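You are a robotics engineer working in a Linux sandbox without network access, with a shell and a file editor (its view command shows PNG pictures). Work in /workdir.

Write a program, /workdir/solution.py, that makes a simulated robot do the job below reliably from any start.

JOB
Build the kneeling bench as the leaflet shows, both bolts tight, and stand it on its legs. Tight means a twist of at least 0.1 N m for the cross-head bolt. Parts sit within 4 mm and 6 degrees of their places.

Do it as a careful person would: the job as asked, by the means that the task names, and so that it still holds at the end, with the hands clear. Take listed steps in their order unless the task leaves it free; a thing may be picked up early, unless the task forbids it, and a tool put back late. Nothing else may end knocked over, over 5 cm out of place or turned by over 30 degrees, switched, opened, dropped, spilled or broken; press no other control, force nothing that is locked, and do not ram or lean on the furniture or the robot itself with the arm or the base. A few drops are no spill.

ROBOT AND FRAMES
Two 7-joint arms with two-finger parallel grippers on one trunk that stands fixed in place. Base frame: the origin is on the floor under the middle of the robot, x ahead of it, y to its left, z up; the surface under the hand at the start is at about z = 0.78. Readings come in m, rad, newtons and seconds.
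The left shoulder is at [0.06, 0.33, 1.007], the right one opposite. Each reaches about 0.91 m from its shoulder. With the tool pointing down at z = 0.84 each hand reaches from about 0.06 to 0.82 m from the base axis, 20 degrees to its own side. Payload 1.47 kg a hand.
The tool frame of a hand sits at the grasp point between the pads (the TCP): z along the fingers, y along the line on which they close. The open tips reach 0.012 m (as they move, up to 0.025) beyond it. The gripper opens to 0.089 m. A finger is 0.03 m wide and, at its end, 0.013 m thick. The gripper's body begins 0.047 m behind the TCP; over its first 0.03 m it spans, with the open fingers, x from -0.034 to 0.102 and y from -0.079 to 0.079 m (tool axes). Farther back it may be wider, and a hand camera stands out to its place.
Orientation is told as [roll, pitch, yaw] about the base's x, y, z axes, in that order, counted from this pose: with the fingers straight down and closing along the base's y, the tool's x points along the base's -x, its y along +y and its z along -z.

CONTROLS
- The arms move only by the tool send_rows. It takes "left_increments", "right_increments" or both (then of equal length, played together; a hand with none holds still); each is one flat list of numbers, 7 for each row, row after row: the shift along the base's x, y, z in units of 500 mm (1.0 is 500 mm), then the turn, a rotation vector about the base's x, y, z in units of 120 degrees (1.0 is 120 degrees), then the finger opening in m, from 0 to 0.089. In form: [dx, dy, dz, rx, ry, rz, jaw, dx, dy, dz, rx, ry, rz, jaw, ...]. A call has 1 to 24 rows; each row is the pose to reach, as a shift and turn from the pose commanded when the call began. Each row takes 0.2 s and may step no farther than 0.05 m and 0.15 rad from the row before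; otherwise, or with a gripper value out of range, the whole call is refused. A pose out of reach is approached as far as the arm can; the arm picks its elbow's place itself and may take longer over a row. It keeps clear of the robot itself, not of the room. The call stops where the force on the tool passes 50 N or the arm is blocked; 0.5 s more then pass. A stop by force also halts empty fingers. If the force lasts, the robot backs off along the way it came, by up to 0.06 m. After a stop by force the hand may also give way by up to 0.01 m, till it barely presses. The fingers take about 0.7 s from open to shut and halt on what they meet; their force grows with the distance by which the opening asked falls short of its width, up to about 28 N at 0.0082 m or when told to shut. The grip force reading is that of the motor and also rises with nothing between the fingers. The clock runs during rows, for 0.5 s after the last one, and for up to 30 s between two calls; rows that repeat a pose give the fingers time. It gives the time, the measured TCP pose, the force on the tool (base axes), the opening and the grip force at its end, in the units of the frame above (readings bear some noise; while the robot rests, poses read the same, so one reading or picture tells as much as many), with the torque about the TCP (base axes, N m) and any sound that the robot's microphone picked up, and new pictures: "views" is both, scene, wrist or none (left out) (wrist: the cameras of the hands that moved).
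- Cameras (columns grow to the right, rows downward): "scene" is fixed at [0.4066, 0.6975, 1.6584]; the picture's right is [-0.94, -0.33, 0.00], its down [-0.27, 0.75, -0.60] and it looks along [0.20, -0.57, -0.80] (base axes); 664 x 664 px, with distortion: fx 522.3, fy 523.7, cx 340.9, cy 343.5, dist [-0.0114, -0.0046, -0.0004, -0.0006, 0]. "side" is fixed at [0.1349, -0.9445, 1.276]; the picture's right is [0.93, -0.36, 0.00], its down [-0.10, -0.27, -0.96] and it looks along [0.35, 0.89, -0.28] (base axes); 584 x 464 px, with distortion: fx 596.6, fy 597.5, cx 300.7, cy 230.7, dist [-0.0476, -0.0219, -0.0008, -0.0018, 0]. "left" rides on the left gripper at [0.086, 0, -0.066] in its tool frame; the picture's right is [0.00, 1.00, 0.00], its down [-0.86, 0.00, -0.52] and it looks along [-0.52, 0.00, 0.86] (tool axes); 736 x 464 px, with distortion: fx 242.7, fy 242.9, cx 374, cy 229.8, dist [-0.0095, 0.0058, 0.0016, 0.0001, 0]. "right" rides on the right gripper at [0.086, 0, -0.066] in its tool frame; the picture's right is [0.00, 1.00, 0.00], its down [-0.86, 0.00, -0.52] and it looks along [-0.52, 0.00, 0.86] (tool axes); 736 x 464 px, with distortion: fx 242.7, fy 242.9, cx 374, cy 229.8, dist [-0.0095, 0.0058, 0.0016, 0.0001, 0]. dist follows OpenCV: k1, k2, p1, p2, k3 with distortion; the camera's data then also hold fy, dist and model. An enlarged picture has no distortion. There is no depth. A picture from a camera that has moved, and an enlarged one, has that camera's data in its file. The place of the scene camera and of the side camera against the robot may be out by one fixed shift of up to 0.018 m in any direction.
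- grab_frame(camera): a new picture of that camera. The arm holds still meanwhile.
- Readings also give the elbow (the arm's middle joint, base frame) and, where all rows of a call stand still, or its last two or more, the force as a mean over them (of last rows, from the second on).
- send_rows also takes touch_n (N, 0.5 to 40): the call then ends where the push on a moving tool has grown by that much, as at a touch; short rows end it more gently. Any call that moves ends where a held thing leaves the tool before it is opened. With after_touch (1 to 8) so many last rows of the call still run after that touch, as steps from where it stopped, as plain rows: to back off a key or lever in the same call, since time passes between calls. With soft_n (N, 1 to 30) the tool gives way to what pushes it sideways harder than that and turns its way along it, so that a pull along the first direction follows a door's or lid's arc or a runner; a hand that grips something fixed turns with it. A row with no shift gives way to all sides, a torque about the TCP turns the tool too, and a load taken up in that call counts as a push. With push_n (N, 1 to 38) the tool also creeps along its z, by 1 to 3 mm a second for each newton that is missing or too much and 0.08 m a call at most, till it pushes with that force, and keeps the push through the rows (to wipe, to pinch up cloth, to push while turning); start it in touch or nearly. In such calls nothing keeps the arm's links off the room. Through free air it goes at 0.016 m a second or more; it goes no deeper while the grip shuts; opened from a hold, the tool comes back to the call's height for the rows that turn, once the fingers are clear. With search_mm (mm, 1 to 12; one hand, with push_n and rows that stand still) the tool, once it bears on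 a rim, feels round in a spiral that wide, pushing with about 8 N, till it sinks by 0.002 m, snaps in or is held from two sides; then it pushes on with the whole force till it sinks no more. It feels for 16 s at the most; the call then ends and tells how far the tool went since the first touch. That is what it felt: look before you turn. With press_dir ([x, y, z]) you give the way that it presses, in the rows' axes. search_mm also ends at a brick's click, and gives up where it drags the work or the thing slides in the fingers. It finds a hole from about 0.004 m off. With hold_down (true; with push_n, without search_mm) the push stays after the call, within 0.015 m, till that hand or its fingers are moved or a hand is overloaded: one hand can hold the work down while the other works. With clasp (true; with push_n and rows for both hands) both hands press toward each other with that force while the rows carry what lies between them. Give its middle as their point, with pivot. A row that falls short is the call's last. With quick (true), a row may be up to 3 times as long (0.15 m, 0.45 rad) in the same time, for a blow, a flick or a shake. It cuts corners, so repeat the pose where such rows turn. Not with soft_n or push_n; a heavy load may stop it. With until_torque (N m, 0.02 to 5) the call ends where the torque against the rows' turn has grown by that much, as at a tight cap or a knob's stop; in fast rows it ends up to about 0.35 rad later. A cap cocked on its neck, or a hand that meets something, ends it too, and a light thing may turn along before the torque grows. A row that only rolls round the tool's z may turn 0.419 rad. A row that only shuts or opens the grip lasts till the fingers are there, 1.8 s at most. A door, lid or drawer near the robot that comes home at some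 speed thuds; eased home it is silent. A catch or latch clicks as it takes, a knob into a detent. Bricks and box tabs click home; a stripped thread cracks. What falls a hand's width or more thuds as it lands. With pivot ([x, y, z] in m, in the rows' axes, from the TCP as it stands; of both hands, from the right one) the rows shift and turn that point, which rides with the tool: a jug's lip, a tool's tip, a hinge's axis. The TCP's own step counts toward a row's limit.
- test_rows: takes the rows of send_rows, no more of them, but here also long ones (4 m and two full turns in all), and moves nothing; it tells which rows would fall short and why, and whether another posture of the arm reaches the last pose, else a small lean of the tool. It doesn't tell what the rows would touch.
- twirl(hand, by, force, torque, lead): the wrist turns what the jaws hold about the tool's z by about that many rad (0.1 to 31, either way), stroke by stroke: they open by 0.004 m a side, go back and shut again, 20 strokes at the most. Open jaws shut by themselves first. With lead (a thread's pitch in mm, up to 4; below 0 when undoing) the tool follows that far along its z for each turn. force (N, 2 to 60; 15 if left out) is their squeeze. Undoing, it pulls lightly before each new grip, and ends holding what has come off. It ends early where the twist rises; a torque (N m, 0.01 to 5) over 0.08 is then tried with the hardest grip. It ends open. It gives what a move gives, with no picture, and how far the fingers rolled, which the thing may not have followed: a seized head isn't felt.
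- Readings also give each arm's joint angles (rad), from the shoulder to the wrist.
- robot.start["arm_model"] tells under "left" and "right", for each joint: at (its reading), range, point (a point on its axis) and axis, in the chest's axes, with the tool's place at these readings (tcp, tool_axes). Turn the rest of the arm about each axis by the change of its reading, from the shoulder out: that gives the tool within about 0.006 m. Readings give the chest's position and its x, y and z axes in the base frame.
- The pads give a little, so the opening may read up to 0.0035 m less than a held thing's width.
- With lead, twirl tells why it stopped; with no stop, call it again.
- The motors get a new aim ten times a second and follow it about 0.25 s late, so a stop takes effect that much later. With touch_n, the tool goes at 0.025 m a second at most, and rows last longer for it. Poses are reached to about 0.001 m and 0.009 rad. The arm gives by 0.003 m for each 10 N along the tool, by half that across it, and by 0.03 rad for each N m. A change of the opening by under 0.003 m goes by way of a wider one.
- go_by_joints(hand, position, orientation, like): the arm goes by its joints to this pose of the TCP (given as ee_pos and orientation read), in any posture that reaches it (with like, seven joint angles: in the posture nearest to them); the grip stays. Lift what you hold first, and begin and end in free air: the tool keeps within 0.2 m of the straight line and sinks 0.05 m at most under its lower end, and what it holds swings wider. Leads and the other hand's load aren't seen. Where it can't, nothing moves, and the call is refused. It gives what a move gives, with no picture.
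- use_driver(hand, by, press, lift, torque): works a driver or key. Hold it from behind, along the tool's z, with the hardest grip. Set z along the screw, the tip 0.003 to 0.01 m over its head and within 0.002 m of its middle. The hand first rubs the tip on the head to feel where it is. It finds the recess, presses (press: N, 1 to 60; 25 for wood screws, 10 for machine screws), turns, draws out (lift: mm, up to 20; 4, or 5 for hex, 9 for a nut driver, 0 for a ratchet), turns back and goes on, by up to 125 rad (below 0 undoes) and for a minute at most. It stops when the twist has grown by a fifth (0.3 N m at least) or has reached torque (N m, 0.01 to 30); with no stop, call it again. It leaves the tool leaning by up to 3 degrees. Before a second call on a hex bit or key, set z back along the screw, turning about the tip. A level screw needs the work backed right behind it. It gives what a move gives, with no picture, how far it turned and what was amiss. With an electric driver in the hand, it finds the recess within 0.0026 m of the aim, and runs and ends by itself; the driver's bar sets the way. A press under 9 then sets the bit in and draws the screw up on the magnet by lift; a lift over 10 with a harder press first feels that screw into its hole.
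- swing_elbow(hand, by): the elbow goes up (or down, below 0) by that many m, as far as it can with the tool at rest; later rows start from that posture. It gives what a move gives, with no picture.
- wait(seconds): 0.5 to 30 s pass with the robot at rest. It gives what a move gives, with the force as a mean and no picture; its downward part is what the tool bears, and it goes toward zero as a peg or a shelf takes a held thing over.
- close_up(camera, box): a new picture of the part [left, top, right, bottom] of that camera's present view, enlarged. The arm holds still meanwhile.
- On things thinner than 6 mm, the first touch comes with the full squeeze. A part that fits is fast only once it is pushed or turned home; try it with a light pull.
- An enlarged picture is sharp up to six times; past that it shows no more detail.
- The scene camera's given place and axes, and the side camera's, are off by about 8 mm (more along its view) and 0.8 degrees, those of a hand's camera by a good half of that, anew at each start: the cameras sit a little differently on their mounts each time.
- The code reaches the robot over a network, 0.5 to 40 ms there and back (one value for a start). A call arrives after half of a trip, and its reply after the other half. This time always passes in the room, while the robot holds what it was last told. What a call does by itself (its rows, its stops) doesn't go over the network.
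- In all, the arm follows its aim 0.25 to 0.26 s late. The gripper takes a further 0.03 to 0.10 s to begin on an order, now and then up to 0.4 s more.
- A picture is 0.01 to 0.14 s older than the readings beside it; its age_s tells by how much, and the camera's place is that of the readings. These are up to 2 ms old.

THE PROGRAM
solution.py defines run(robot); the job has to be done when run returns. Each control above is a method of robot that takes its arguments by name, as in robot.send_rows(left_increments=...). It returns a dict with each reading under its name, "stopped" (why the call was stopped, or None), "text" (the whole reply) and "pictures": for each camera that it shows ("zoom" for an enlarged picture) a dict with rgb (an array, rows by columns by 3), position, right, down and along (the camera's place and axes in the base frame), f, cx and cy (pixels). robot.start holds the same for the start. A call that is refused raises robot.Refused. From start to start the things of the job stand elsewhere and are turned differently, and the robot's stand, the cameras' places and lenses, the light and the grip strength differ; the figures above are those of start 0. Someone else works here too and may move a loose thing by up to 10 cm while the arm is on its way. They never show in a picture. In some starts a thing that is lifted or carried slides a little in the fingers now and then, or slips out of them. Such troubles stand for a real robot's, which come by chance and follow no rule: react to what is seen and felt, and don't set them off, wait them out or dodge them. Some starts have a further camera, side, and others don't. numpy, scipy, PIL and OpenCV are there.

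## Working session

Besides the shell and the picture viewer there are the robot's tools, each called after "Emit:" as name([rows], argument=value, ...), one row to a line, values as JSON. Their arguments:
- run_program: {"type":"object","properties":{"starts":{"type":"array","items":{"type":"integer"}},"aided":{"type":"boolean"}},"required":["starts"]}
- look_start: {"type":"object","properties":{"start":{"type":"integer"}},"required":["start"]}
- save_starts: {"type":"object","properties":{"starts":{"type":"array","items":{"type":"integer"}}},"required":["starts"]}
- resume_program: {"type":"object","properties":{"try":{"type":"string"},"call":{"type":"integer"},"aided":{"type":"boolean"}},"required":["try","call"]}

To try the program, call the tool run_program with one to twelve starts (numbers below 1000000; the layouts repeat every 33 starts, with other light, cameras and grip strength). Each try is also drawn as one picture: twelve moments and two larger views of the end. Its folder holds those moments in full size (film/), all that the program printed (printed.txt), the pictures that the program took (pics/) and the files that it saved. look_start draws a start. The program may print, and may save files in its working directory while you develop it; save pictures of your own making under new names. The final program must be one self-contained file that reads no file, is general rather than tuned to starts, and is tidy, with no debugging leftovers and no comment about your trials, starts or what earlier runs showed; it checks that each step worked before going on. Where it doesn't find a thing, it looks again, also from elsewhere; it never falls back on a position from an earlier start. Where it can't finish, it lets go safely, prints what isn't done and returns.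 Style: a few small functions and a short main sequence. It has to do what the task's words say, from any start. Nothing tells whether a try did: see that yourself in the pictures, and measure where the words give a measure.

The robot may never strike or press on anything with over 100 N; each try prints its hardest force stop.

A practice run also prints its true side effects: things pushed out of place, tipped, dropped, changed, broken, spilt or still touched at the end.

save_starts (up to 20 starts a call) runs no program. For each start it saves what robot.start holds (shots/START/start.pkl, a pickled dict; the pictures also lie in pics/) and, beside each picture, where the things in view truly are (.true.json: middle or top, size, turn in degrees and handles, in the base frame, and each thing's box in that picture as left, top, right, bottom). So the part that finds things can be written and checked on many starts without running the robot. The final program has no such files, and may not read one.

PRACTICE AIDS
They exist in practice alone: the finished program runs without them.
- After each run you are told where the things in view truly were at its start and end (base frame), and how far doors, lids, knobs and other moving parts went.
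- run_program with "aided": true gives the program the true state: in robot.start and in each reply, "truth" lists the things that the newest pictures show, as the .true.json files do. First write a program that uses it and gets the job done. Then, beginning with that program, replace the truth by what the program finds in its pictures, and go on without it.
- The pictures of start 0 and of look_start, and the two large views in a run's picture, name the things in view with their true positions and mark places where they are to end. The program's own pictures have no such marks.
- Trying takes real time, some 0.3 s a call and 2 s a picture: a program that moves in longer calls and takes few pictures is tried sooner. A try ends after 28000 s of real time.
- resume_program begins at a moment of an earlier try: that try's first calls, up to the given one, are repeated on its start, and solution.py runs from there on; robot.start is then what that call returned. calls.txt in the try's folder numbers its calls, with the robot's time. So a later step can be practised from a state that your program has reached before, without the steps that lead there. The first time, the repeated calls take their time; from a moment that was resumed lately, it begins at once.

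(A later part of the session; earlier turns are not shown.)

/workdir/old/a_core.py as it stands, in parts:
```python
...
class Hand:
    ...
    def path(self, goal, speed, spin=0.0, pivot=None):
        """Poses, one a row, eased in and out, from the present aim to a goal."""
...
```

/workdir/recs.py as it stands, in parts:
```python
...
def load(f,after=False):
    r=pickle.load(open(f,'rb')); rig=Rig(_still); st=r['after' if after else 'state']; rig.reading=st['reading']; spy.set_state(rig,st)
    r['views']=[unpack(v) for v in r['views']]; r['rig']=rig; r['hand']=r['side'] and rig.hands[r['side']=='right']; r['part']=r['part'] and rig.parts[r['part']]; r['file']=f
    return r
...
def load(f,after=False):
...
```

Emit:
run_program(starts=[165,167,169,171,172,173,175,180,181,182,183,184])

```text
start 165: the program ran to its end; ended at 1084 s after 722 calls; force stops 1, the hardest at 53 N; side effects: none; picture: runs/049_start165/film.png
truly, at the start (base frame, m): bench seat middle [0.45, 0.1, 0.79], turned -91.0 degrees; bench leg middle [0.668, 0.158, 0.881], turned -73.0 degrees; bench leg middle [0.689, 0.091, 0.881], turned 107.0 degrees; locking bar middle [0.622, 0.421, 0.789], turned -1.0 degrees; cross-head bolt middle [0.708, 0.304, 0.799], turned -24.0 degrees; cross-head bolt middle [0.628, 0.343, 0.799], turned -42.0 degrees; electric cross screwdriver middle [0.438, 0.501, 0.939], turned 11.0 degrees; way bar (green end pushed in: it drives in; red: o middle [0.439, 0.496, 0.888], slid to 0.005 (shut -0.005, open 0.005); cross screwdriver middle [0.52, 0.518, 0.881], turned 11.0 degrees; electric cross screwdriver shaft middle [0.438, 0.502, 0.835], turned to 0.0 degrees (shut 0.0, open 360.0); tool block middle [0.48, 0.51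, 0.815], turned 11.0 degrees
truly, at the end (base frame, m): bench seat middle [0.454, 0.104, 0.941], turned -91.0 degrees; bench leg middle [0.441, -0.056, 0.857], turned -91.0 degrees; bench leg middle [0.445, 0.264, 0.857], turned -91.0 degrees; locking bar middle [0.451, 0.104, 0.913], turned 89.0 degrees; cross-head bolt middle [0.452, 0.189, 0.919], turned -126.0 degrees; cross-head bolt middle [0.45, 0.019, 0.919], turned 149.0 degrees; electric cross screwdriver middle [0.439, 0.501, 0.939], turned 11.0 degrees; way bar (green end pushed in: it drives in; red: o middle [0.44, 0.497, 0.888], slid to 0.005 (shut -0.005, open 0.005); cross screwdriver middle [0.52, 0.517, 0.881], turned 19.0 degrees; electric cross screwdriver shaft middle [0.438, 0.502, 0.835], turned to 0.0 degrees (shut 0.0, open 360.0); tool block middle [0.48, 0.51, 0.815], turned 11.0 degrees
truly, parts that move: way bar (green end pushed in: it drives in; red: o slides from -5 (shut) to 5 (open) mm: 5 at the start, 5 to 5 on the way, 5 at the end; electric cross screwdriver shaft turns from 0 (shut) to 360 (open) degrees: 0 at the start, 0 to 0 on the way, 0 at the end; left prop table drawer slides from 0 (shut) to 705 (open) mm: 0 at the start, 0 to 0 on the way, 0 at the end
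Trouble with setting the legs: the leg met something early
Trouble with standing the bench up: the right arm stopped: stopped in row 4 (right hand): the force on the tool passed its limit at 53 N (the readings are from after the stop); the commanded pose is now the measured one
The bench is built, its bolts are tight and it stands on its legs.

start 167: the program ran to its end; ended at 1017 s after 676 calls; force stops 0; side effects: none; picture: runs/049_start167/film.png
truly, at the start (base frame, m): bench seat middle [0.325, 0.024, 0.79], turned -91.0 degrees; bench leg middle [0.51, 0.112, 0.881], turned -84.0 degrees; bench leg middle [0.517, 0.042, 0.881], turned 96.0 degrees; locking bar middle [0.542, 0.278, 0.789], turned -1.0 degrees; cross-head bolt middle [0.568, 0.203, 0.799], turned -15.0 degrees; cross-head bolt middle [0.636, -0.011, 0.799], turned -46.0 degrees; electric cross screwdriver middle [0.364, 0.414, 0.939], turned -23.0 degrees; cross screwdriver middle [0.442, 0.383, 0.881], turned -22.0 degrees; way bar (green end pushed in: it drives in; red: o middle [0.362, 0.41, 0.888], slid to 0.005 (shut -0.005, open 0.005); electric cross screwdriver shaft middle [0.364, 0.415, 0.835], turned to 0.0 degrees (shut 0.0, open 360.0); tool block middle [0.403, 0.399, 0.815], turned -22.0 degrees; leg holder middle [0.516, 0.052, 0.795], turned -84.0 degrees
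truly, at the end (base frame, m): bench seat middle [0.31, 0.093, 0.941], turned -82.0 degrees; bench leg middle [0.275, 0.25, 0.857], turned -82.0 degrees; bench leg middle [0.321, -0.067, 0.857], turned -82.0 degrees; locking bar middle [0.306, 0.093, 0.913], turned 98.0 degrees; cross-head bolt middle [0.294, 0.177, 0.919], turned -110.0 degrees; cross-head bolt middle [0.319, 0.009, 0.919], turned -167.0 degrees; electric cross screwdriver middle [0.364, 0.414, 0.939], turned -23.0 degrees; way bar (green end pushed in: it drives in; red: o middle [0.362, 0.41, 0.888], slid to 0.005 (shut -0.005, open 0.005); cross screwdriver middle [0.444, 0.381, 0.881], turned -31.0 degrees; electric cross screwdriver shaft middle [0.364, 0.415, 0.835], turned to 0.0 degrees (shut 0.0, open 360.0); tool block middle [0.403, 0.399, 0.815], turned -22.0 degrees; flaxseed eye pillow middle [0.526, -0.425, 0.792]
truly, parts that move: way bar (green end pushed in: it drives in; red: o slides from -5 (shut) to 5 (open) mm: 5 at the start, 5 to 5 on the way, 5 at the end; electric cross screwdriver shaft turns from 0 (shut) to 360 (open) degrees: 0 at the start, 0 to 0 on the way, 0 at the end; left prop table drawer slides from 0 (shut) to 705 (open) mm: 0 at the start, 0 to 0 on the way, 0 at the end; right prop table drawer slides from 0 (shut) to 705 (open) mm: 0 at the start, 0 to 0 on the way, 0 at the end
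The bench is built, its bolts are tight and it stands on its legs.

start 169: the program ran to its end; ended at 988 s after 811 calls; force stops 0; side effects: none; picture: runs/049_start169/film.png
truly, at the start (base frame, m): bench seat middle [0.517, 0.071, 0.79], turned -95.0 degrees; bench leg middle [0.724, 0.189, 0.881], turned -92.0 degrees; bench leg middle [0.721, 0.119, 0.881], turned 88.0 degrees; locking bar middle [0.726, 0.331, 0.789], turned 1.0 degrees; cross-head bolt middle [0.72, 0.252, 0.799], turned -97.0 degrees; cross-head bolt middle [0.689, -0.018, 0.799], turned 158.0 degrees; electric cross screwdriver middle [0.569, 0.432, 0.939], turned -7.0 degrees; way bar (green end pushed in: it drives in; red: o middle [0.568, 0.427, 0.888], slid to 0.005 (shut -0.005, open 0.005); electric cross screwdriver shaft middle [0.569, 0.433, 0.835], turned to 0.0 degrees (shut 0.0, open 360.0); cross screwdriver middle [0.652, 0.423, 0.881], turned -7.0 degrees; tool block middle [0.611, 0.428, 0.815], turned -7.0 degrees
truly, at the end (base frame, m): bench seat middle [0.515, 0.071, 0.79], turned -95.0 degrees; bench leg middle [0.53, 0.231, 0.875], turned -95.0 degrees; bench leg middle [0.501, -0.088, 0.875], turned -95.0 degrees; locking bar middle [0.515, 0.071, 0.819], turned 85.0 degrees; cross-head bolt middle [0.504, 0.16, 0.83], turned -60.0 degrees; cross-head bolt middle [0.508, -0.013, 0.813], turned -62.0 degrees; electric cross screwdriver middle [0.569, 0.432, 0.939], turned -7.0 degrees; way bar (green end pushed in: it drives in; red: o middle [0.568, 0.427, 0.888], slid to 0.005 (shut -0.005, open 0.005); electric cross screwdriver shaft middle [0.569, 0.433, 0.835], turned to 0.0 degrees (shut 0.0, open 360.0)
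truly, parts that move: way bar (green end pushed in: it drives in; red: o slides from -5 (shut) to 5 (open) mm: 5 at the start, 5 to 5 on the way, 5 at the end; electric cross screwdriver shaft turns from 0 (shut) to 360 (open) degrees: 0 at the start, 0 to 0.1 on the way, 0 at the end; left prop table drawer slides from 0 (shut) to 705 (open) mm: 0 at the start, 0 to 0 on the way, 0 at the end
Trouble with putting the bolts in: the bolt does not go in
Trouble with putting the bolts in: the bolt does not go in
Trouble with tightening the bolts: the place for the driver's tip is not to be seen
Trouble with tightening the bolts: the place for the driver's tip is not to be seen
Trouble with tightening the bolts: the place for the driver's tip is not to be seen
Trouble with tightening the bolts: the place for the driver's tip is not to be seen
Trouble with tightening the bolts: the place for the driver's tip is not to be seen
Trouble with tightening the bolts: the place for the driver's tip is not to be seen
Trouble with tightening the bolts: the place for the driver's tip is not to be seen
Trouble with tightening the bolts: the place for the driver's tip is not to be seen
Not done: tightening the bolts, standing the bench up

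start 171: the program ran to its end; ended at 1612 s after 1220 calls; force stops 0; side effects: none; picture: runs/049_start171/film.png
truly, at the start (base frame, m): bench seat middle [0.366, 0.062, 0.79], turned -93.0 degrees; bench leg middle [0.576, 0.197, 0.881], turned -85.0 degrees; bench leg middle [0.582, 0.127, 0.881], turned 95.0 degrees; locking bar middle [0.634, 0.339, 0.789], turned 1.0 degrees; cross-head bolt middle [0.508, 0.0, 0.799], turned 33.0 degrees; cross-head bolt middle [0.651, 0.294, 0.799], turned 29.0 degrees; electric cross screwdriver middle [0.36, 0.415, 0.939], turned 1.0 degrees; way bar (green end pushed in: it drives in; red: o middle [0.36, 0.411, 0.888], slid to 0.005 (shut -0.005, open 0.005); cross screwdriver middle [0.443, 0.417, 0.881], turned 1.0 degrees; electric cross screwdriver shaft middle [0.359, 0.416, 0.835], turned to 0.0 degrees (shut 0.0, open 360.0); flaxseed eye pillow middle [0.576, -0.375, 0.792]; tool block middle [0.402, 0.417, 0.815], turned 1.0 degrees; leg holder middle [0.581, 0.137, 0.795], turned -85.0 degrees; rolled green yoga mat middle [0.825, -0.139, 0.841]
truly, at the end (base frame, m): bench seat middle [0.365, 0.061, 0.941], turned -93.0 degrees; bench leg middle [0.362, 0.221, 0.857], turned -93.0 degrees; bench leg middle [0.344, -0.098, 0.857], turned -93.0 degrees; locking bar middle [0.361, 0.061, 0.913], turned 87.0 degrees; cross-head bolt middle [0.358, -0.024, 0.919], turned 155.0 degrees; electric cross screwdriver middle [0.338, 0.412, 0.939], turned -1.0 degrees; way bar (green end pushed in: it drives in; red: o middle [0.339, 0.408, 0.888], slid to 0.005 (shut -0.005, open 0.005); cross screwdriver middle [0.428, 0.413, 0.881], turned 162.0 degrees; electric cross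 screwdriver shaft middle [0.34, 0.414, 0.835], turned to -0.0 degrees (shut 0.0, open 360.0); tool block middle [0.383, 0.413, 0.815], turned -1.0 degrees
truly, parts that move: way bar (green end pushed in: it drives in; red: o slides from -5 (shut) to 5 (open) mm: 5 at the start, 5 to 5 on the way, 5 at the end; electric cross screwdriver shaft turns from 0 (shut) to 360 (open) degrees: 0 at the start, 0 to 0 on the way, -0 at the end; left prop table drawer slides from 0 (shut) to 705 (open) mm: 0 at the start, 0 to 0 on the way, 0 at the end
Trouble with tightening the bolts: the driver does not go in
Trouble with tightening the bolts: the driver does not go in
Trouble with tightening the bolts: the driver does not go in
Trouble with tightening the bolts: the driver does not go in
Trouble with tightening the bolts: the driver does not go in
Trouble with tightening the bolts: the driver does not go in
Trouble with tightening the bolts: the driver does not go in
The bench is built, its bolts are tight and it stands on its legs.

start 172: the program ran to its end; ended at 1178 s after 749 calls; force stops 0; side effects: none; picture: runs/049_start172/film.png
truly, at the start (base frame, m): bench seat middle [0.449, 0.094, 0.79], turned -91.0 degrees; bench leg middle [0.682, 0.287, 0.881], turned -101.0 degrees; bench leg middle [0.668, 0.218, 0.881], turned 79.0 degrees; locking bar middle [0.71, 0.379, 0.789], turned -2.0 degrees; cross-head bolt middle [0.592, 0.025, 0.799], turned -154.0 degrees; cross-head bolt middle [0.78, 0.09, 0.799], turned 158.0 degrees; electric cross screwdriver middle [0.546, 0.469, 0.939], turned 15.0 degrees; way bar (green end pushed in: it drives in; red: o middle [0.547, 0.464, 0.888], slid to 0.005 (shut -0.005, open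 0.005); electric cross screwdriver shaft middle [0.546, 0.47, 0.835], turned to 0.0 degrees (shut 0.0, open 360.0); cross screwdriver middle [0.627, 0.491, 0.881], turned 15.0 degrees; flaxseed eye pillow middle [0.676, -0.325, 0.792]; tool block middle [0.587, 0.481, 0.815], turned 15.0 degrees; leg holder middle [0.67, 0.228, 0.795], turned -101.0 degrees
truly, at the end (base frame, m): bench seat middle [0.444, 0.094, 0.941], turned -91.0 degrees; bench leg middle [0.435, 0.255, 0.857], turned -91.0 degrees; bench leg middle [0.429, -0.065, 0.857], turned -91.0 degrees; locking bar middle [0.44, 0.094, 0.913], turned 89.0 degrees; cross-head bolt middle [0.439, 0.009, 0.919], turned -126.0 degrees; electric cross screwdriver middle [0.546, 0.469, 0.939], turned 15.0 degrees; way bar (green end pushed in: it drives in; red: o middle [0.547, 0.464, 0.888], slid to 0.005 (shut -0.005, open 0.005); electric cross screwdriver shaft middle [0.546, 0.47, 0.835], turned to 0.0 degrees (shut 0.0, open 360.0); cross screwdriver middle [0.629, 0.493, 0.881], turned -134.0 degrees; tool block middle [0.587, 0.481, 0.815], turned 15.0 degrees
truly, parts that move: way bar (green end pushed in: it drives in; red: o slides from -5 (shut) to 5 (open) mm: 5 at the start, 5 to 5 on the way, 5 at the end; electric cross screwdriver shaft turns from 0 (shut) to 360 (open) degrees: 0 at the start, 0 to 0 on the way, 0 at the end; left prop table drawer slides from 0 (shut) to 705 (open) mm: 0 at the start, 0 to 0 on the way, 0 at the end; right prop table drawer slides from 0 (shut) to 705 (open) mm: 0 at the start, 0 to 0 on the way, 0 at the end
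The bench is built, its bolts are tight and it stands on its legs.

start 173: the program ran to its end; ended at 986 s after 675 calls; force stops 0; side effects: none; picture: runs/049_start173/film.png
truly, at the start (base frame, m): bench seat middle [0.339, 0.015, 0.79], turned -87.0 degrees; bench leg middle [0.539, 0.069, 0.881], turned -90.0 degrees; bench leg middle [0.539, -0.001, 0.881], turned 90.0 degrees; locking bar middle [0.549, 0.302, 0.789], turned 0.0 degrees; cross-head bolt middle [0.524, 0.221, 0.799], turned -69.0 degrees; cross-head bolt middle [0.648, 0.176, 0.799], turned -46.0 degrees; electric cross screwdriver middle [0.338, 0.408, 0.939], turned -14.0 degrees; leg holder middle [0.539, 0.009, 0.795], turned -90.0 degrees; cross screwdriver middle [0.419, 0.388, 0.881], turned -14.0 degrees; way bar (green end pushed in: it drives in; red: o middle [0.336, 0.403, 0.888], slid to 0.005 (shut -0.005, open 0.005); electric cross screwdriver shaft middle [0.338, 0.408, 0.835], turned to 0.0 degrees (shut 0.0, open 360.0); tool block middle [0.379, 0.398, 0.815], turned -14.0 degrees; rolled green yoga mat middle [0.775, -0.189, 0.841]; flaxseed eye pillow middle [0.526, -0.425, 0.792]
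truly, at the end (base frame, m): bench seat middle [0.333, 0.013, 0.941], turned -96.0 degrees; bench leg middle [0.338, 0.173, 0.857], turned -96.0 degrees; bench leg middle [0.306, -0.145, 0.857], turned -96.0 degrees; locking bar middle [0.329, 0.013, 0.913], turned 84.0 degrees; cross-head bolt middle [0.338, 0.098, 0.919], turned -92.0 degrees; electric cross screwdriver middle [0.338, 0.408, 0.939], turned -14.0 degrees; way bar (green end pushed in: it drives in; red: o middle [0.336, 0.403, 0.888], slid to 0.005 (shut -0.005, open 0.005); cross screwdriver middle [0.418, 0.389, 0.881], turned -10.0 degrees; electric cross screwdriver shaft middle [0.338, 0.408, 0.835], turned to -0.0 degrees (shut 0.0, open 360.0); tool block middle [0.379, 0.398, 0.815], turned -14.0 degrees; flaxseed eye pillow middle [0.526, -0.425, 0.792]
truly, parts that move: way bar (green end pushed in: it drives in; red: o slides from -5 (shut) to 5 (open) mm: 5 at the start, 5 to 5 on the way, 5 at the end; electric cross screwdriver shaft turns from 0 (shut) to 360 (open) degrees: 0 at the start, 0 to 0 on the way, -0 at the end; left prop table drawer slides from 0 (shut) to 705 (open) mm: 0 at the start, 0 to 0 on the way, 0 at the end; right prop table drawer slides from 0 (shut) to 705 (open) mm: 0 at the start, 0 to 0 on the way, 0 at the end
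Trouble with setting the legs: the leg does not go in
The bench is built, its bolts are tight and it stands on its legs.

start 175: the program ran to its end; ended at 1225 s after 896 calls; force stops 0; side effects: none; picture: runs/049_start175/film.png
truly, at the start (base frame, m): bench seat middle [0.465, 0.086, 0.79], turned -91.0 degrees; bench leg middle [0.675, 0.19, 0.881], turned -90.0 degrees; bench leg middle [0.675, 0.12, 0.881], turned 90.0 degrees; locking bar middle [0.759, 0.284, 0.789], turned -6.0 degrees; cross-head bolt middle [0.775, 0.159, 0.799], turned 146.0 degrees; cross-head bolt middle [0.645, -0.001, 0.799], turned 135.0 degrees; electric cross screwdriver middle [0.508, 0.44, 0.939], turned 22.0 degrees; way bar (green end pushed in: it drives in; red: o middle [0.51, 0.435, 0.888], slid to 0.005 (shut -0.005, open 0.005); electric cross screwdriver shaft middle [0.508, 0.44, 0.835], turned to 0.0 degrees (shut 0.0, open 360.0); cross screwdriver middle [0.585, 0.473, 0.881], turned 22.0 degrees; leg holder middle [0.675, 0.13, 0.795], turned -90.0 degrees
truly, at the end (base frame, m): bench seat middle [0.461, 0.086, 0.79], turned -91.0 degrees; bench leg middle [0.462, 0.247, 0.875], turned -91.0 degrees; bench leg middle [0.459, -0.073, 0.875], turned -90.0 degrees; locking bar middle [0.461, 0.087, 0.819], turned 90.0 degrees; cross-head bolt middle [0.461, 0.171, 0.812], turned 120.0 degrees; cross-head bolt middle [0.46, 0.002, 0.813], turned -163.0 degrees; electric cross screwdriver middle [0.509, 0.44, 0.939], turned 22.0 degrees; way bar (green end pushed in: it drives in; red: o middle [0.511, 0.436, 0.888], slid to 0.005 (shut -0.005, open 0.005); electric cross screwdriver shaft middle [0.508, 0.441, 0.835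], turned to -0.0 degrees (shut 0.0, open 360.0); tool block middle [0.547, 0.457, 0.815], turned 22.0 degrees
truly, parts that move: way bar (green end pushed in: it drives in; red: o slides from -5 (shut) to 5 (open) mm: 5 at the start, 5 to 5 on the way, 5 at the end; electric cross screwdriver shaft turns from 0 (shut) to 360 (open) degrees: 0 at the start, 0 to 0 on the way, -0 at the end; left prop table drawer slides from 0 (shut) to 705 (open) mm: 0 at the start, 0 to 0 on the way, 0 at the end
Trouble with tightening the bolts: the driver does not go in
Trouble with tightening the bolts: the driver does not go in
Trouble with tightening the bolts: the driver does not go in
Trouble with tightening the bolts: the left arm stopped: stopped in row 2 (left hand): the held thing left the tool; the commanded pose is now the measured one
Trouble with tightening the bolts: the fingers did not close on the driver
Trouble with tightening the bolts: the fingers did not close on the driver
Trouble with tightening the bolts: the fingers did not close on the driver
Trouble with tightening the bolts: the fingers did not close on the driver
Trouble with tightening the bolts: the fingers did not close on the driver
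Trouble with tightening the bolts: the fingers did not close on the driver
Not done: tightening the bolts, standing the bench up

start 180: the program ran to its end; ended at 921 s after 627 calls; force stops 0; side effects: none; picture: runs/049_start180/film.png
truly, at the start (base frame, m): bench seat middle [0.327, 0.023, 0.79], turned -84.0 degrees; bench leg middle [0.547, 0.189, 0.881], turned -96.0 degrees; bench leg middle [0.54, 0.119, 0.881], turned 84.0 degrees; locking bar middle [0.554, 0.279, 0.789], turned 0.0 degrees; cross-head bolt middle [0.597, -0.029, 0.799], turned 71.0 degrees; cross-head bolt middle [0.622, 0.328, 0.799], turned 121.0 degrees; electric cross screwdriver middle [0.372, 0.378, 0.939], turned 34.0 degrees; way bar (green end pushed in: it drives in; red: o middle [0.375, 0.374, 0.888], slid to 0.005 (shut -0.005, open 0.005); cross screwdriver middle [0.441, 0.426, 0.881], turned 34.0 degrees; leg holder middle [0.541, 0.129, 0.795], turned -96.0 degrees; electric cross screwdriver shaft middle [0.372, 0.378, 0.835], turned to 0.0 degrees (shut 0.0, open 360.0); flaxseed eye pillow middle [0.526, -0.425, 0.792]; rolled green yoga mat middle [0.775, -0.188, 0.841]; tool block middle [0.407, 0.403, 0.815], turned 34.0 degrees
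truly, at the end (base frame, m): bench seat middle [0.323, 0.021, 0.941], turned -93.0 degrees; bench leg middle [0.319, 0.181, 0.857], turned -92.0 degrees; bench leg middle [0.304, -0.139, 0.857], turned -93.0 degrees; locking bar middle [0.319, 0.02, 0.913], turned 87.0 degrees; cross-head bolt middle [0.316, -0.064, 0.919], turned 48.0 degrees; cross-head bolt middle [0.324, 0.106, 0.919], turned 87.0 degrees; electric cross screwdriver middle [0.372, 0.378, 0.939], turned 34.0 degrees; cross screwdriver middle [0.44, 0.426, 0.881], turned 19.0 degrees; way bar (green end pushed in: it drives in; red: o middle [0.375, 0.374, 0.888], slid to 0.005 (shut -0.005, open 0.005); tool block middle [0.407, 0.403, 0.815], turned 34.0 degrees; flaxseed eye pillow middle [0.526, -0.425, 0.792]
truly, parts that move: way bar (green end pushed in: it drives in; red: o slides from -5 (shut) to 5 (open) mm: 5 at the start, 5 to 5 on the way, 5 at the end; electric cross screwdriver shaft turns from 0 (shut) to 360 (open) degrees: 0 at the start, 0 to 0 on the way, -0 at the end; right prop table drawer slides from 0 (shut) to 705 (open) mm: 0 at the start, 0 to 0 on the way, 0 at the end
The bench is built, its bolts are tight and it stands on its legs.

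start 181: the program ran to its end; ended at 951 s after 616 calls; force stops 0; side effects: none; picture: runs/049_start181/film.png
truly, at the start (base frame, m): bench seat middle [0.477, 0.118, 0.79], turned -93.0 degrees; bench leg middle [0.693, 0.259, 0.881], turned -64.0 degrees; bench leg middle [0.724, 0.196, 0.881], turned 116.0 degrees; locking bar middle [0.74, 0.376, 0.789], turned -2.0 degrees; cross-head bolt middle [0.661, 0.052, 0.799], turned -77.0 degrees; cross-head bolt middle [0.751, 0.04, 0.799], turned -54.0 degrees; electric cross screwdriver middle [0.441, 0.519, 0.939], turned -10.0 degrees; way bar (green end pushed in: it drives in; red: o middle [0.44, 0.514, 0.888], slid to 0.005 (shut -0.005, open 0.005); cross screwdriver middle [0.523, 0.505, 0.881], turned -10.0 degrees; electric cross screwdriver shaft middle [0.441, 0.519, 0.835], turned to 0.0 degrees (shut 0.0, open 360.0); tool block middle [0.482, 0.512, 0.815], turned -10.0 degrees
truly, at the end (base frame, m): bench seat middle [0.476, 0.118, 0.941], turned -92.0 degrees; bench leg middle [0.471, 0.278, 0.857], turned -93.0 degrees; bench leg middle [0.457, -0.042, 0.857], turned -93.0 degrees; locking bar middle [0.472, 0.118, 0.913], turned 87.0 degrees; cross-head bolt middle [0.476, 0.203, 0.919], turned -62.0 degrees; electric cross screwdriver middle [0.441, 0.519, 0.939], turned -10.0 degrees; way bar (green end pushed in: it drives in; red: o middle [0.44, 0.514, 0.888], slid to 0.005 (shut -0.005, open 0.005); cross screwdriver middle [0.522, 0.504, 0.881], turned -15.0 degrees; electric cross screwdriver shaft middle [0.441, 0.519, 0.835], turned to -0.0 degrees (shut 0.0, open 360.0); tool block middle [0.482, 0.512, 0.815], turned -10.0 degrees
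truly, parts that move: way bar (green end pushed in: it drives in; red: o slides from -5 (shut) to 5 (open) mm: 5 at the start, 5 to 5 on the way, 5 at the end; electric cross screwdriver shaft turns from 0 (shut) to 360 (open) degrees: 0 at the start, 0 to 0 on the way, -0 at the end; left prop table drawer slides from 0 (shut) to 705 (open) mm: 0 at the start, 0 to 0 on the way, 0 at the end
The bench is built, its bolts are tight and it stands on its legs.

start 182: the program ran to its end; ended at 474 s after 316 calls; force stops 0; side effects: none; picture: runs/049_start182/film.png
truly, at the start (base frame, m): bench seat middle [0.322, -0.183, 0.79], turned -88.0 degrees; bench leg middle [0.578, -0.143, 0.881], turned -113.0 degrees; bench leg middle [0.55, -0.208, 0.881], turned 67.0 degrees; locking bar middle [0.501, 0.085, 0.789], turned 0.0 degrees; cross-head bolt middle [0.562, 0.039, 0.799], turned -73.0 degrees; cross-head bolt middle [0.45, 0.033, 0.799], turned 129.0 degrees; electric cross screwdriver middle [0.29, 0.184, 0.939], turned 9.0 degrees; cross screwdriver middle [0.372, 0.198, 0.881], turned 9.0 degrees; way bar (green end pushed in: it drives in; red: o middle [0.291, 0.18, 0.888], slid to 0.005 (shut -0.005, open 0.005); electric cross screwdriver shaft middle [0.29, 0.185, 0.835], turned to 0.0 degrees (shut 0.0, open 360.0); tool block middle [0.332, 0.192, 0.815], turned 9.0 degrees; leg holder middle [0.554, -0.199, 0.795], turned -113.0 degrees
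truly, at the end (base frame, m): bench seat middle [0.32, -0.181, 0.79], turned -88.0 degrees; bench leg middle [0.314, -0.021, 0.875], turned -88.0 degrees; bench leg middle [0.329, -0.341, 0.881], turned -88.0 degrees; locking bar middle [0.248, -0.256, 0.809], turned 57.0 degrees; cross-head bolt middle [0.562, 0.039, 0.799], turned -73.0 degrees; cross-head bolt middle [0.45, 0.033, 0.799], turned 129.0 degrees; electric cross screwdriver middle [0.29, 0.184, 0.939], turned 9.0 degrees; cross screwdriver middle [0.372, 0.198, 0.881], turned 9.0 degrees; way bar (green end pushed in: it drives in; red: o middle [0.291, 0.18, 0.888], slid to 0.005 (shut -0.005, open 0.005); electric cross screwdriver shaft middle [0.29, 0.185, 0.835], turned to 0.0 degrees (shut 0.0, open 360.0); tool block middle [0.332, 0.192, 0.815], turned 9.0 degrees; flaxseed eye pillow middle [0.526, -0.625, 0.792]
truly, parts that move: way bar (green end pushed in: it drives in; red: o slides from -5 (shut) to 5 (open) mm: 5 at the start, 5 to 5 on the way, 5 at the end; electric cross screwdriver shaft turns from 0 (shut) to 360 (open) degrees: 0 at the start, 0 to 0 on the way, 0 at the end; left prop table drawer slides from 0 (shut) to 705 (open) mm: 0 at the start, 0 to 0 on the way, 0 at the end; right prop table drawer slides from 0 (shut) to 705 (open) mm: 0 at the start, 0 to 0 on the way, 0 at the end
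Trouble with fitting the locking bar: the right arm stopped: stopped in row 7 (right hand): the held thing left the tool; the commanded pose is now the measured one
Trouble with fitting the locking bar: the locking bar does not go in
Trouble with setting the legs: the left arm stopped: out of reach
Trouble with setting the legs: the left arm stopped: out of reach
Trouble with setting the legs: the left arm stopped: out of reach
Trouble with setting the legs: the left arm stopped: out of reach
Trouble with setting the legs: the left arm stopped: out of reach
Trouble with setting the legs: the left arm stopped: out of reach
Trouble with setting the legs: the left arm stopped: out of reach
Trouble with setting the legs: the left arm stopped: out of reach
Not done: setting the legs, fitting the locking bar, putting the bolts in, tightening the bolts, standing the bench up

start 183: the program ran to its end; ended at 953 s after 603 calls; force stops 0; side effects: none; picture: runs/049_start183/film.png
truly, at the start (base frame, m): bench seat middle [0.399, -0.062, 0.79], turned -84.0 degrees; bench leg middle [0.61, 0.078, 0.881], turned -94.0 degrees; bench leg middle [0.605, 0.008, 0.881], turned 86.0 degrees; locking bar middle [0.584, 0.247, 0.789], turned 2.0 degrees; cross-head bolt middle [0.564, -0.108, 0.799], turned 55.0 degrees; cross-head bolt middle [0.566, 0.14, 0.799], turned -66.0 degrees; electric cross screwdriver middle [0.367, 0.344, 0.939], turned 20.0 degrees; way bar (green end pushed in: it drives in; red: o middle [0.368, 0.34, 0.888], slid to 0.005 (shut -0.005, open 0.005); cross screwdriver middle [0.445, 0.374, 0.881], turned 20.0 degrees; electric cross screwdriver shaft middle [0.366, 0.345, 0.835], turned to 0.0 degrees (shut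 0.0, open 360.0); leg holder middle [0.606, 0.018, 0.795], turned -94.0 degrees; flaxseed eye pillow middle [0.576, -0.475, 0.792]; tool block middle [0.406, 0.36, 0.815], turned 20.0 degrees; left prop table drawer middle [0.622, 0.188, 0.663], slid to 0.0 (shut 0.0, open 0.705); cork yoga block middle [0.77, -0.5, 0.818], turned -2.0 degrees
truly, at the end (base frame, m): bench seat middle [0.389, -0.023, 0.941], turned -93.0 degrees; bench leg middle [0.369, -0.182, 0.857], turned -93.0 degrees; bench leg middle [0.385, 0.138, 0.857], turned -93.0 degrees; locking bar middle [0.385, -0.022, 0.913], turned 87.0 degrees; cross-head bolt middle [0.39, 0.062, 0.919], turned -124.0 degrees; cross-head bolt middle [0.382, -0.108, 0.919], turned -89.0 degrees; electric cross screwdriver middle [0.367, 0.344, 0.939], turned 20.0 degrees; cross screwdriver middle [0.446, 0.376, 0.881], turned 13.0 degrees; way bar (green end pushed in: it drives in; red: o middle [0.368, 0.34, 0.888], slid to 0.005 (shut -0.005, open 0.005); electric cross screwdriver shaft middle [0.366, 0.345, 0.835], turned to 0.0 degrees (shut 0.0, open 360.0); tool block middle [0.406, 0.36, 0.815], turned 20.0 degrees
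truly, parts that move: way bar (green end pushed in: it drives in; red: o slides from -5 (shut) to 5 (open) mm: 5 at the start, 5 to 5 on the way, 5 at the end; electric cross screwdriver shaft turns from 0 (shut) to 360 (open) degrees: 0 at the start, 0 to 0 on the way, 0 at the end; left prop table drawer slides from 0 (shut) to 705 (open) mm: 0 at the start, 0 to 0 on the way, 0 at the end; right prop table drawer slides from 0 (shut) to 705 (open) mm: 0 at the start, 0 to 0 on the way, 0 at the end
The bench is built, its bolts are tight and it stands on its legs.

start 184: the program ran to its end; ended at 1027 s after 603 calls; force stops 0; side effects: none; picture: runs/049_start184/film.png
truly, at the start (base frame, m): bench seat middle [0.461, -0.333, 0.79], turned -138.0 degrees; bench leg middle [0.702, -0.371, 0.881], turned -134.0 degrees; bench leg middle [0.653, -0.421, 0.881], turned 46.0 degrees; locking bar middle [0.776, -0.216, 0.789], turned -42.0 degrees; cross-head bolt middle [0.719, -0.24, 0.799], turned 141.0 degrees; cross-head bolt middle [0.692, -0.261, 0.799], turned 35.0 degrees; electric cross screwdriver middle [0.75, -0.047, 0.939], turned -54.0 degrees; way bar (green end pushed in: it drives in; red: o middle [0.747, -0.05, 0.888], slid to 0.005 (shut -0.005, open 0.005); electric cross screwdriver shaft middle [0.751, -0.046, 0.835], turned to 0.0 degrees (shut 0.0, open 360.0); cross screwdriver middle [0.8, -0.114, 0.881], turned -54.0 degrees; tool block middle [0.776, -0.08, 0.815], turned -54.0 degrees; leg holder middle [0.66, -0.414, 0.795], turned -134.0 degrees
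truly, at the end (base frame, m): bench seat middle [0.493, -0.304, 0.941], turned -138.0 degrees; bench leg middle [0.367, -0.403, 0.857], turned -138.0 degrees; bench leg middle [0.604, -0.187, 0.857], turned -138.0 degrees; locking bar middle [0.491, -0.3, 0.913], turned 42.0 degrees; cross-head bolt middle [0.554, -0.244, 0.919], turned 44.0 degrees; cross-head bolt middle [0.428, -0.359, 0.919], turned 0.0 degrees; flaxseed eye pillow middle [0.319, -0.778, 0.792]
truly, parts that move: way bar (green end pushed in: it drives in; red: o slides from -5 (shut) to 5 (open) mm: 5 at the start, 5 to 5 on the way, 5 at the end; electric cross screwdriver shaft turns from 0 (shut) to 360 (open) degrees: 0 at the start, -0.1 to 0 on the way, -0.1 at the end; left prop table drawer slides from 0 (shut) to 705 (open) mm: 0 at the start, 0 to 0 on the way, 0 at the end; right prop table drawer slides from 0 (shut) to 705 (open) mm: 0 at the start, 0 to 0 on the way, 0 at the end
The bench is built, its bolts are tight and it stands on its legs.
```

```bash
cd /workdir && ls runs/049_start175 && ls runs/049_start175/pics | wc -l && head -c 1500 runs/049_start175/calls.txt && cat mont.py recs.py && du -sh runs && df -h . | tail -1
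```

```text
calls.txt
film
film.png
pics
printed.txt
solution.py
440
1 0.1 s grab_frame
2 0.1 s grab_frame
3 0.9 s send_rows
4 1.8 s send_rows
5 5.6 s send_rows
6 7.9 s send_rows
7 10.2 s send_rows
8 12.6 s send_rows
9 15.1 s send_rows
10 17.6 s send_rows
11 20.1 s send_rows
12 21.0 s send_rows
13 21.0 s close_up
14 21.2 s close_up
15 23.8 s send_rows
16 23.8 s close_up
17 24.0 s close_up
18 26.3 s send_rows
19 28.4 s send_rows
20 29.3 s send_rows
21 29.3 s close_up
22 29.5 s close_up
23 31.8 s send_rows
24 34.1 s send_rows
25 36.4 s send_rows
26 38.3 s send_rows
27 38.3 s close_up
28 38.5 s close_up
29 40.9 s send_rows
30 43.2 s send_rows
31 45.5 s send_rows
32 45.5 s close_up
33 45.6 s close_up
34 48.3 s send_rows
35 50.8 s send_rows
36 53.4 s send_rows
37 54.1 s send_rows
38 57.4 s send_rows
39 57.4 s close_up
40 57.5 s close_up
41 59.2 s send_rows
42 61.1 s send_rows
43 61.2 s close_up
44 61.3 s close_up
45 62.2 s send_rows
46 65.8 s send_rows
47 65.8 s close_up
48 66.0 s close_up
49 67.1 s send_rows
50 69.0 s send_rows
51 69.0 s close_up
52 69.1 s close_up
53 71.7 s send_rows
54 74.0 s send_rows
55 76.3 s send_rows
56 76.3 s close_up
57 76.5 s close_up
58 78.8 s send_rows
59 80.9 s send_rows
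60 83.2 s send_rows
61 83.2 s grab_frame
62 83.2 s close_up
63 85.8 s send_rows
64 85.8 s grab_frame
65 85.8 s close_up
66 87.2 s send_rows
67 87.2 s grab_frame
68 87.2 s close_up
69 88.6 s send_rows
70 88.6 s grab_frame
71 88.6 s close_up
72 91.0 s send_rows
73 93.9 s send_rows
74 95.5 s send_rows
75 99.2 s send_rows
76 99.2 s grab_frame
77 99.2 s climport sys,glob,cv2,numpy as np
def mont(files,out='/workdir/pics/m.png',cols=3,w=600):
    ims=[]
    for f in files:
        im=cv2.imread(f) if isinstance(f,str) else f
        s=min(w/im.shape[1], w*464/736/im.shape[0]) if im.shape[1]>1.3*im.shape[0] else w/im.shape[1]
        im=cv2.resize(im,None,fx=s,fy=s,interpolation=cv2.INTER_AREA)
        if isinstance(f,str): cv2.putText(im,f.split('/')[-1][:-4],(4,16),0,.5,(0,255,255),1)
        ims.append(im)
    H=max(i.shape[0] for i in ims); rows=-(-len(ims)//cols)
    M=np.zeros((H*rows,w*cols,3),np.uint8)
    for k,i in enumerate(ims): M[k//cols*H:k//cols*H+i.shape[0],k%cols*w:k%cols*w+min(w,i.shape[1])]=i[:,:w]
    cv2.imwrite(out,M)
if __name__=='__main__':
    run=sorted(glob.glob(f'/workdir/runs/{sys.argv[1]}*'))[-1]
    fs=[sorted(glob.glob(f'{run}/pics/{int(n):03d}_*.png'))[0] for n in sys.argv[4:]]
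    mont(fs,cols=int(sys.argv[2]),w=int(sys.argv[3]))
"""offline access to recorded views"""
import glob,pickle,cv2,numpy as np,core
from core import *
import spy
def unpack(d):
    v=View.__new__(View); v.__dict__.update(d); v.rgb=cv2.imdecode(d['rgb'],1); v.mounted=Pose(*d['mounted']); v.camera=Pose(*d['camera']); return v
class Still:
    def __init__(s): s.start=pickle.load(open('/workdir/shots/0/start.pkl','rb'))
_still=Still()
def load(f,after=False):
    r=pickle.load(open(f,'rb')); rig=Rig(_still); st=r['after' if after else 'state']; rig.reading=st['reading']; spy.set_state(rig,st)
    r['views']=[unpack(v) for v in r['views']]; r['rig']=rig; r['hand']=r['side'] and rig.hands[r['side']=='right']; r['part']=r['part'] and rig.parts[r['part']]; r['file']=f
    return r
def files(pat,runs='02[78]'): return sorted(glob.glob(f'/workdir/runs/{runs}'+('' if 'start' in runs else '*')+f'/rec/*{pat}*'))
_load=load
def load(f,after=False):
    r=_load(f,after); h=r['hand']
    for v in r['views']:
        v.rig=r['rig']
        if not hasattr(v,'in_front'):
            if h is not None and r['kind']!='cal': v.in_front=h.boxes(h.pose,h.opening)
            else:
                P=v.mounted@r['rig'].hands[0].mount.inv; v.in_front=placed(gripper_boxes(OPEN),P)
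    return r
def draw(view,parts,motion=Pose(),col=(0,255,255),im=None,up=1):
    if im is None: im=cv2.resize(view.rgb[...,::-1],None,fx=up,fy=up,interpolation=cv2.INTER_CUBIC)
    for part in parts:
        o=[p.boxes for p in view.rig.parts[1:] if p not in parts]+[np.zeros((0,4,3))]
        P,_=silhouette(view,part,motion,np.concatenate(o))
        for q in view.pixels(P): cv2.circle(im,tuple(np.round((q+.5)*up-.5).astype(int)),1,col,-1)
    return im
def terr(r,pose=None):
    part=r['part']; pose=pose or part.pose; c=pose@spy.CENTRE[part.kind.name]
    T=[t for t in r['truth'] if t['name']==spy.NAMES[part.kind.name]]
    t=min(T,key=lambda t:length(np.array(t['centre'])-c)); per=180/max(1,part.kind.turns/2)
    return (c-t['centre'])*1000,(np.degrees(heading(pose.x))-t['yaw']+per/2)%per-per/2,t
np.set_printoptions(precision=2,suppress=True,linewidth=200)
7.6G	runs
/dev/vda        252G  9.2G   72G  12% /
```

View /workdir/runs/049_start175/film.png

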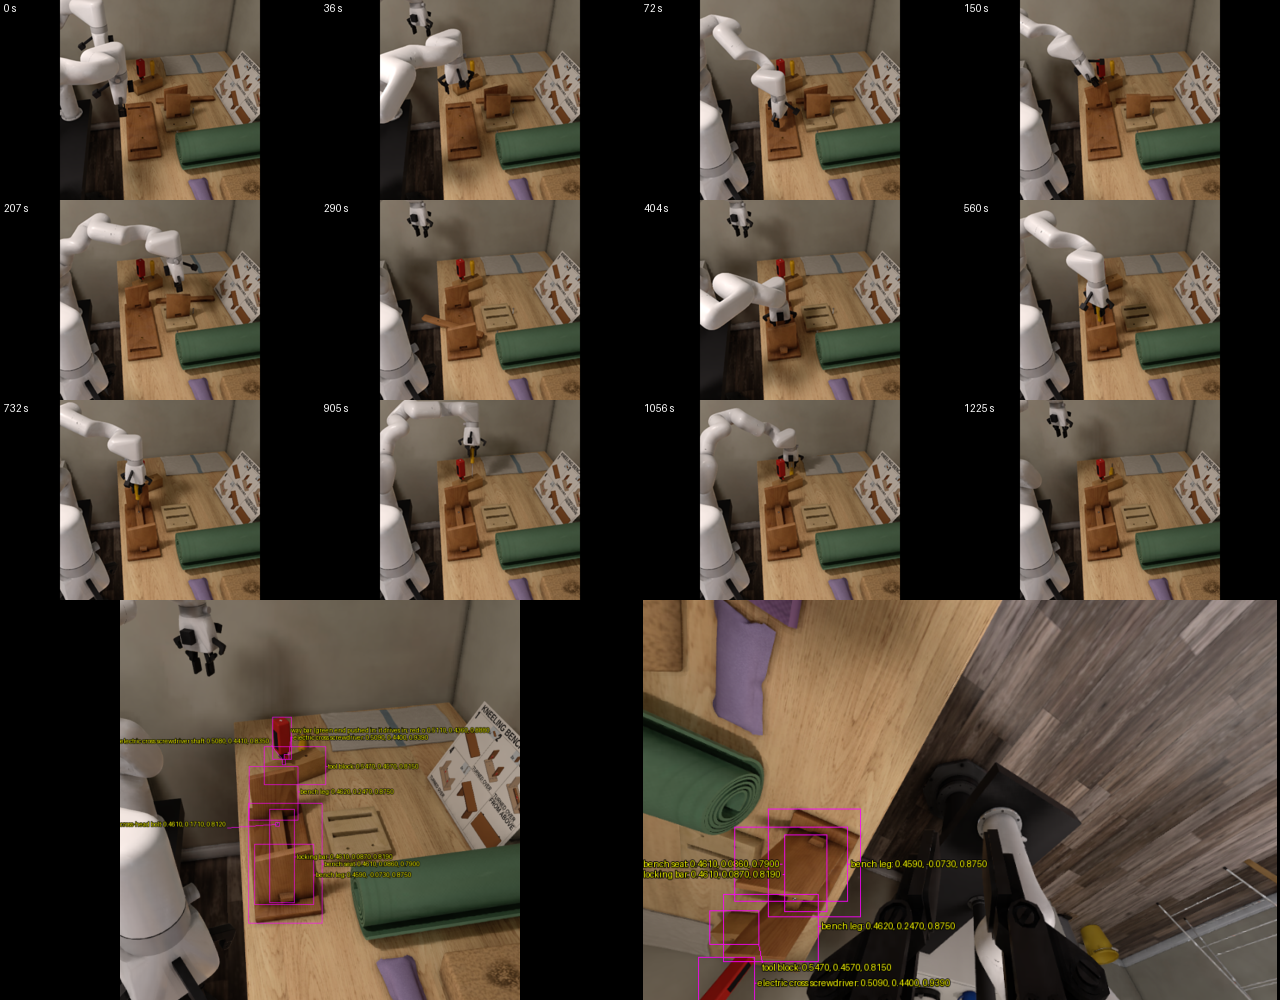

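```bash
cd /workdir && ls runs/049_start175/pics | tail -3; cat runs/049_start175/pics/200_*.json; cat > picmap.py <<'EOF'
import sys,glob,json
run=sorted(glob.glob(f'/workdir/runs/{sys.argv[1]}*'))[-1]
n=0; out=[]; last=None
for l in open(run+'/calls.txt'):
    k,t,_,name=l.split()[:4]
    if name in('grab_frame','close_up'):
        n+=1
        if float(sys.argv[2])<=float(t)<=float(sys.argv[3]):
            f=glob.glob(f'{run}/pics/{n:03d}_*.json')
            p=json.load(open(f[0])).get('position') if f else None
            out.append(f"{n}:{name[0]}@{float(t):.0f}/c{k}")
print(' '.join(out))
EOF
python picmap.py 049_start175 700 1225
```

```text
945_left.png
946_zoom.json
946_zoom.png
{"position": [0.3886, -0.0728, 1.0533], "right": [0.007, 1.0, 0.0016], "down": [0.9197, -0.0071, 0.3925], "along": [0.3925, -0.0013, -0.9197], "f": 530.2, "cx": 369.1, "cy": 303.2, "age_s": 0.045}147:g@831/c563 148:c@831/c564 149:g@838/c568 150:c@838/c569 151:c@840/c571 152:c@840/c572 153:c@842/c574 154:c@842/c575 155:c@843/c577 156:c@843/c578 157:g@898/c633 158:c@898/c634 159:g@905/c638 160:c@905/c639 161:c@907/c641 162:c@907/c642 163:c@909/c644 164:c@909/c645 165:c@910/c647 166:c@910/c648 167:g@963/c702 168:c@963/c703 169:g@965/c705 170:c@965/c706 171:c@966/c708 172:c@966/c709 173:c@968/c711 174:c@968/c712 175:c@969/c714 176:c@969/c715 177:g@1016/c766 178:c@1016/c767 179:g@1017/c769 180:c@1017/c770 181:g@1031/c777 182:c@1031/c778 183:g@1032/c780 184:c@1032/c781 185:g@1044/c784 186:c@1044/c785 187:g@1063/c797 188:c@1063/c798 189:g@1064/c800 190:c@1064/c801 191:g@1077/c805 192:c@1078/c806 193:g@1095/c817 194:c@1095/c818 195:g@1097/c821 196:c@1097/c822 197:g@1111/c826 198:c@1111/c827 199:g@1128/c838 200:c@1128/c839 201:g@1130/c841 202:c@1130/c842 203:g@1143/c846 204:c@1143/c847 205:g@1160/c858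 206:c@1160/c859 207:g@1162/c861 208:c@1162/c862 209:g@1176/c866 210:c@1176/c867 211:g@1194/c879 212:c@1194/c880 213:g@1196/c882 214:c@1196/c883 215:g@1210/c887 216:c@1210/c888
```

```bash
cd /workdir && cat > picmap.py <<'EOF'
import sys,glob,json,os
def pics(run):
    run=sorted(glob.glob(f'/workdir/runs/{run}*'))[-1]
    fs=sorted([f for f in glob.glob(run+'/pics/*.png') if not os.path.basename(f).startswith('000')],key=lambda f:int(os.path.basename(f).split('_')[0]))
    calls=[l.split() for l in open(run+'/calls.txt') if l.split()[3] in('grab_frame','close_up')]
    return [(f,int(c[0]),float(c[1])) for f,c in zip(fs,calls)]
if __name__=='__main__':
    print(' '.join(f"{os.path.basename(f)[:-4]}@{t:.0f}" for f,c,t in pics(sys.argv[1]) if float(sys.argv[2])<=t<=float(sys.argv[3])))
EOF
python picmap.py 049_start175 700 1070; python picmap.py 049_start171 700 1500
```

```text
614_left@831 615_zoom@831 619_left@838 620_zoom@838 622_zoom@840 623_zoom@840 625_zoom@842 626_zoom@842 628_zoom@843 629_zoom@843 685_left@898 686_zoom@898 691_left@905 692_zoom@905 694_zoom@907 695_zoom@907 697_zoom@909 698_zoom@909 700_zoom@910 701_zoom@910 756_left@963 757_zoom@963 759_left@965 760_zoom@965 762_zoom@966 763_zoom@966 765_zoom@968 766_zoom@968 768_zoom@969 769_zoom@969 821_left@1016 822_zoom@1016 824_left@1017 825_zoom@1017 832_left@1031 833_zoom@1031 835_left@1032 836_zoom@1032 839_left@1044 840_zoom@1044 853_left@1063 854_zoom@1063 856_left@1064 857_zoom@1064
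512_zoom@707 513_zoom@707 515_zoom@709 516_zoom@709 518_zoom@710 519_zoom@710 526_left@721 527_left@721 528_zoom@721 534_zoom@728 535_zoom@728 538_zoom@729 539_zoom@729 541_zoom@730 542_zoom@730 555_left@747 556_zoom@747 559_left@751 560_left@751 561_zoom@751 567_zoom@758 568_zoom@758 570_zoom@760 571_zoom@760 573_zoom@761 574_zoom@761 657_left@908 658_zoom@908 662_left@914 663_zoom@914 665_zoom@916 666_zoom@916 668_zoom@918 669_zoom@918 671_zoom@919 672_zoom@919 736_left@988 737_zoom@988 739_left@990 740_zoom@990 742_zoom@991 743_zoom@991 745_zoom@993 746_zoom@993 748_zoom@994 749_zoom@994 799_left@1038 800_zoom@1038 804_left@1045 805_zoom@1045 807_zoom@1047 808_zoom@1047 810_zoom@1049 811_zoom@1049 813_zoom@1050 814_zoom@1050 878_left@1120 879_zoom@1120 883_left@1128 884_zoom@1128 886_zoom@1129 887_zoom@1129 889_zoom@1131 890_zoom@1131 892_zoom@1132 893_zoom@1132 956_left@1215 957_zoom@1215 959_left@1216 960_zoom@1216 962_zoom@1218 963_zoom@1218 965_zoom@1220 966_zoom@1220 968_zoom@1221 969_zoom@1221 1029_left@1294 1030_zoom@1294 1032_left@1296 1033_zoom@1297 1036_zoom@1298 1037_zoom@1298 1039_zoom@1300 1040_zoom@1300 1042_zoom@1301 1043_zoom@1302 1104_left@1375 1105_zoom@1375 1107_left@1377 1108_zoom@1377 1110_zoom@1379 1111_zoom@1379 1113_zoom@1380 1114_zoom@1380 1116_zoom@1381 1117_zoom@1382 1164_left@1426 1165_zoom@1426 1169_left@1435 1170_zoom@1435 1172_zoom@1437 1173_zoom@1437 1175_zoom@1439 1176_zoom@1439 1179_zoom@1440 1180_zoom@1440 1219_left@1499 1220_zoom@1499
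```

```bash
cd /workdir && python mont.py 049_start175 3 520 614 619 620 622 623 629 && cp pics/m.png pics/m2.png && python mont.py 049_start171 3 520 657 662 663 665 666 672
```

```text
(no output)
```

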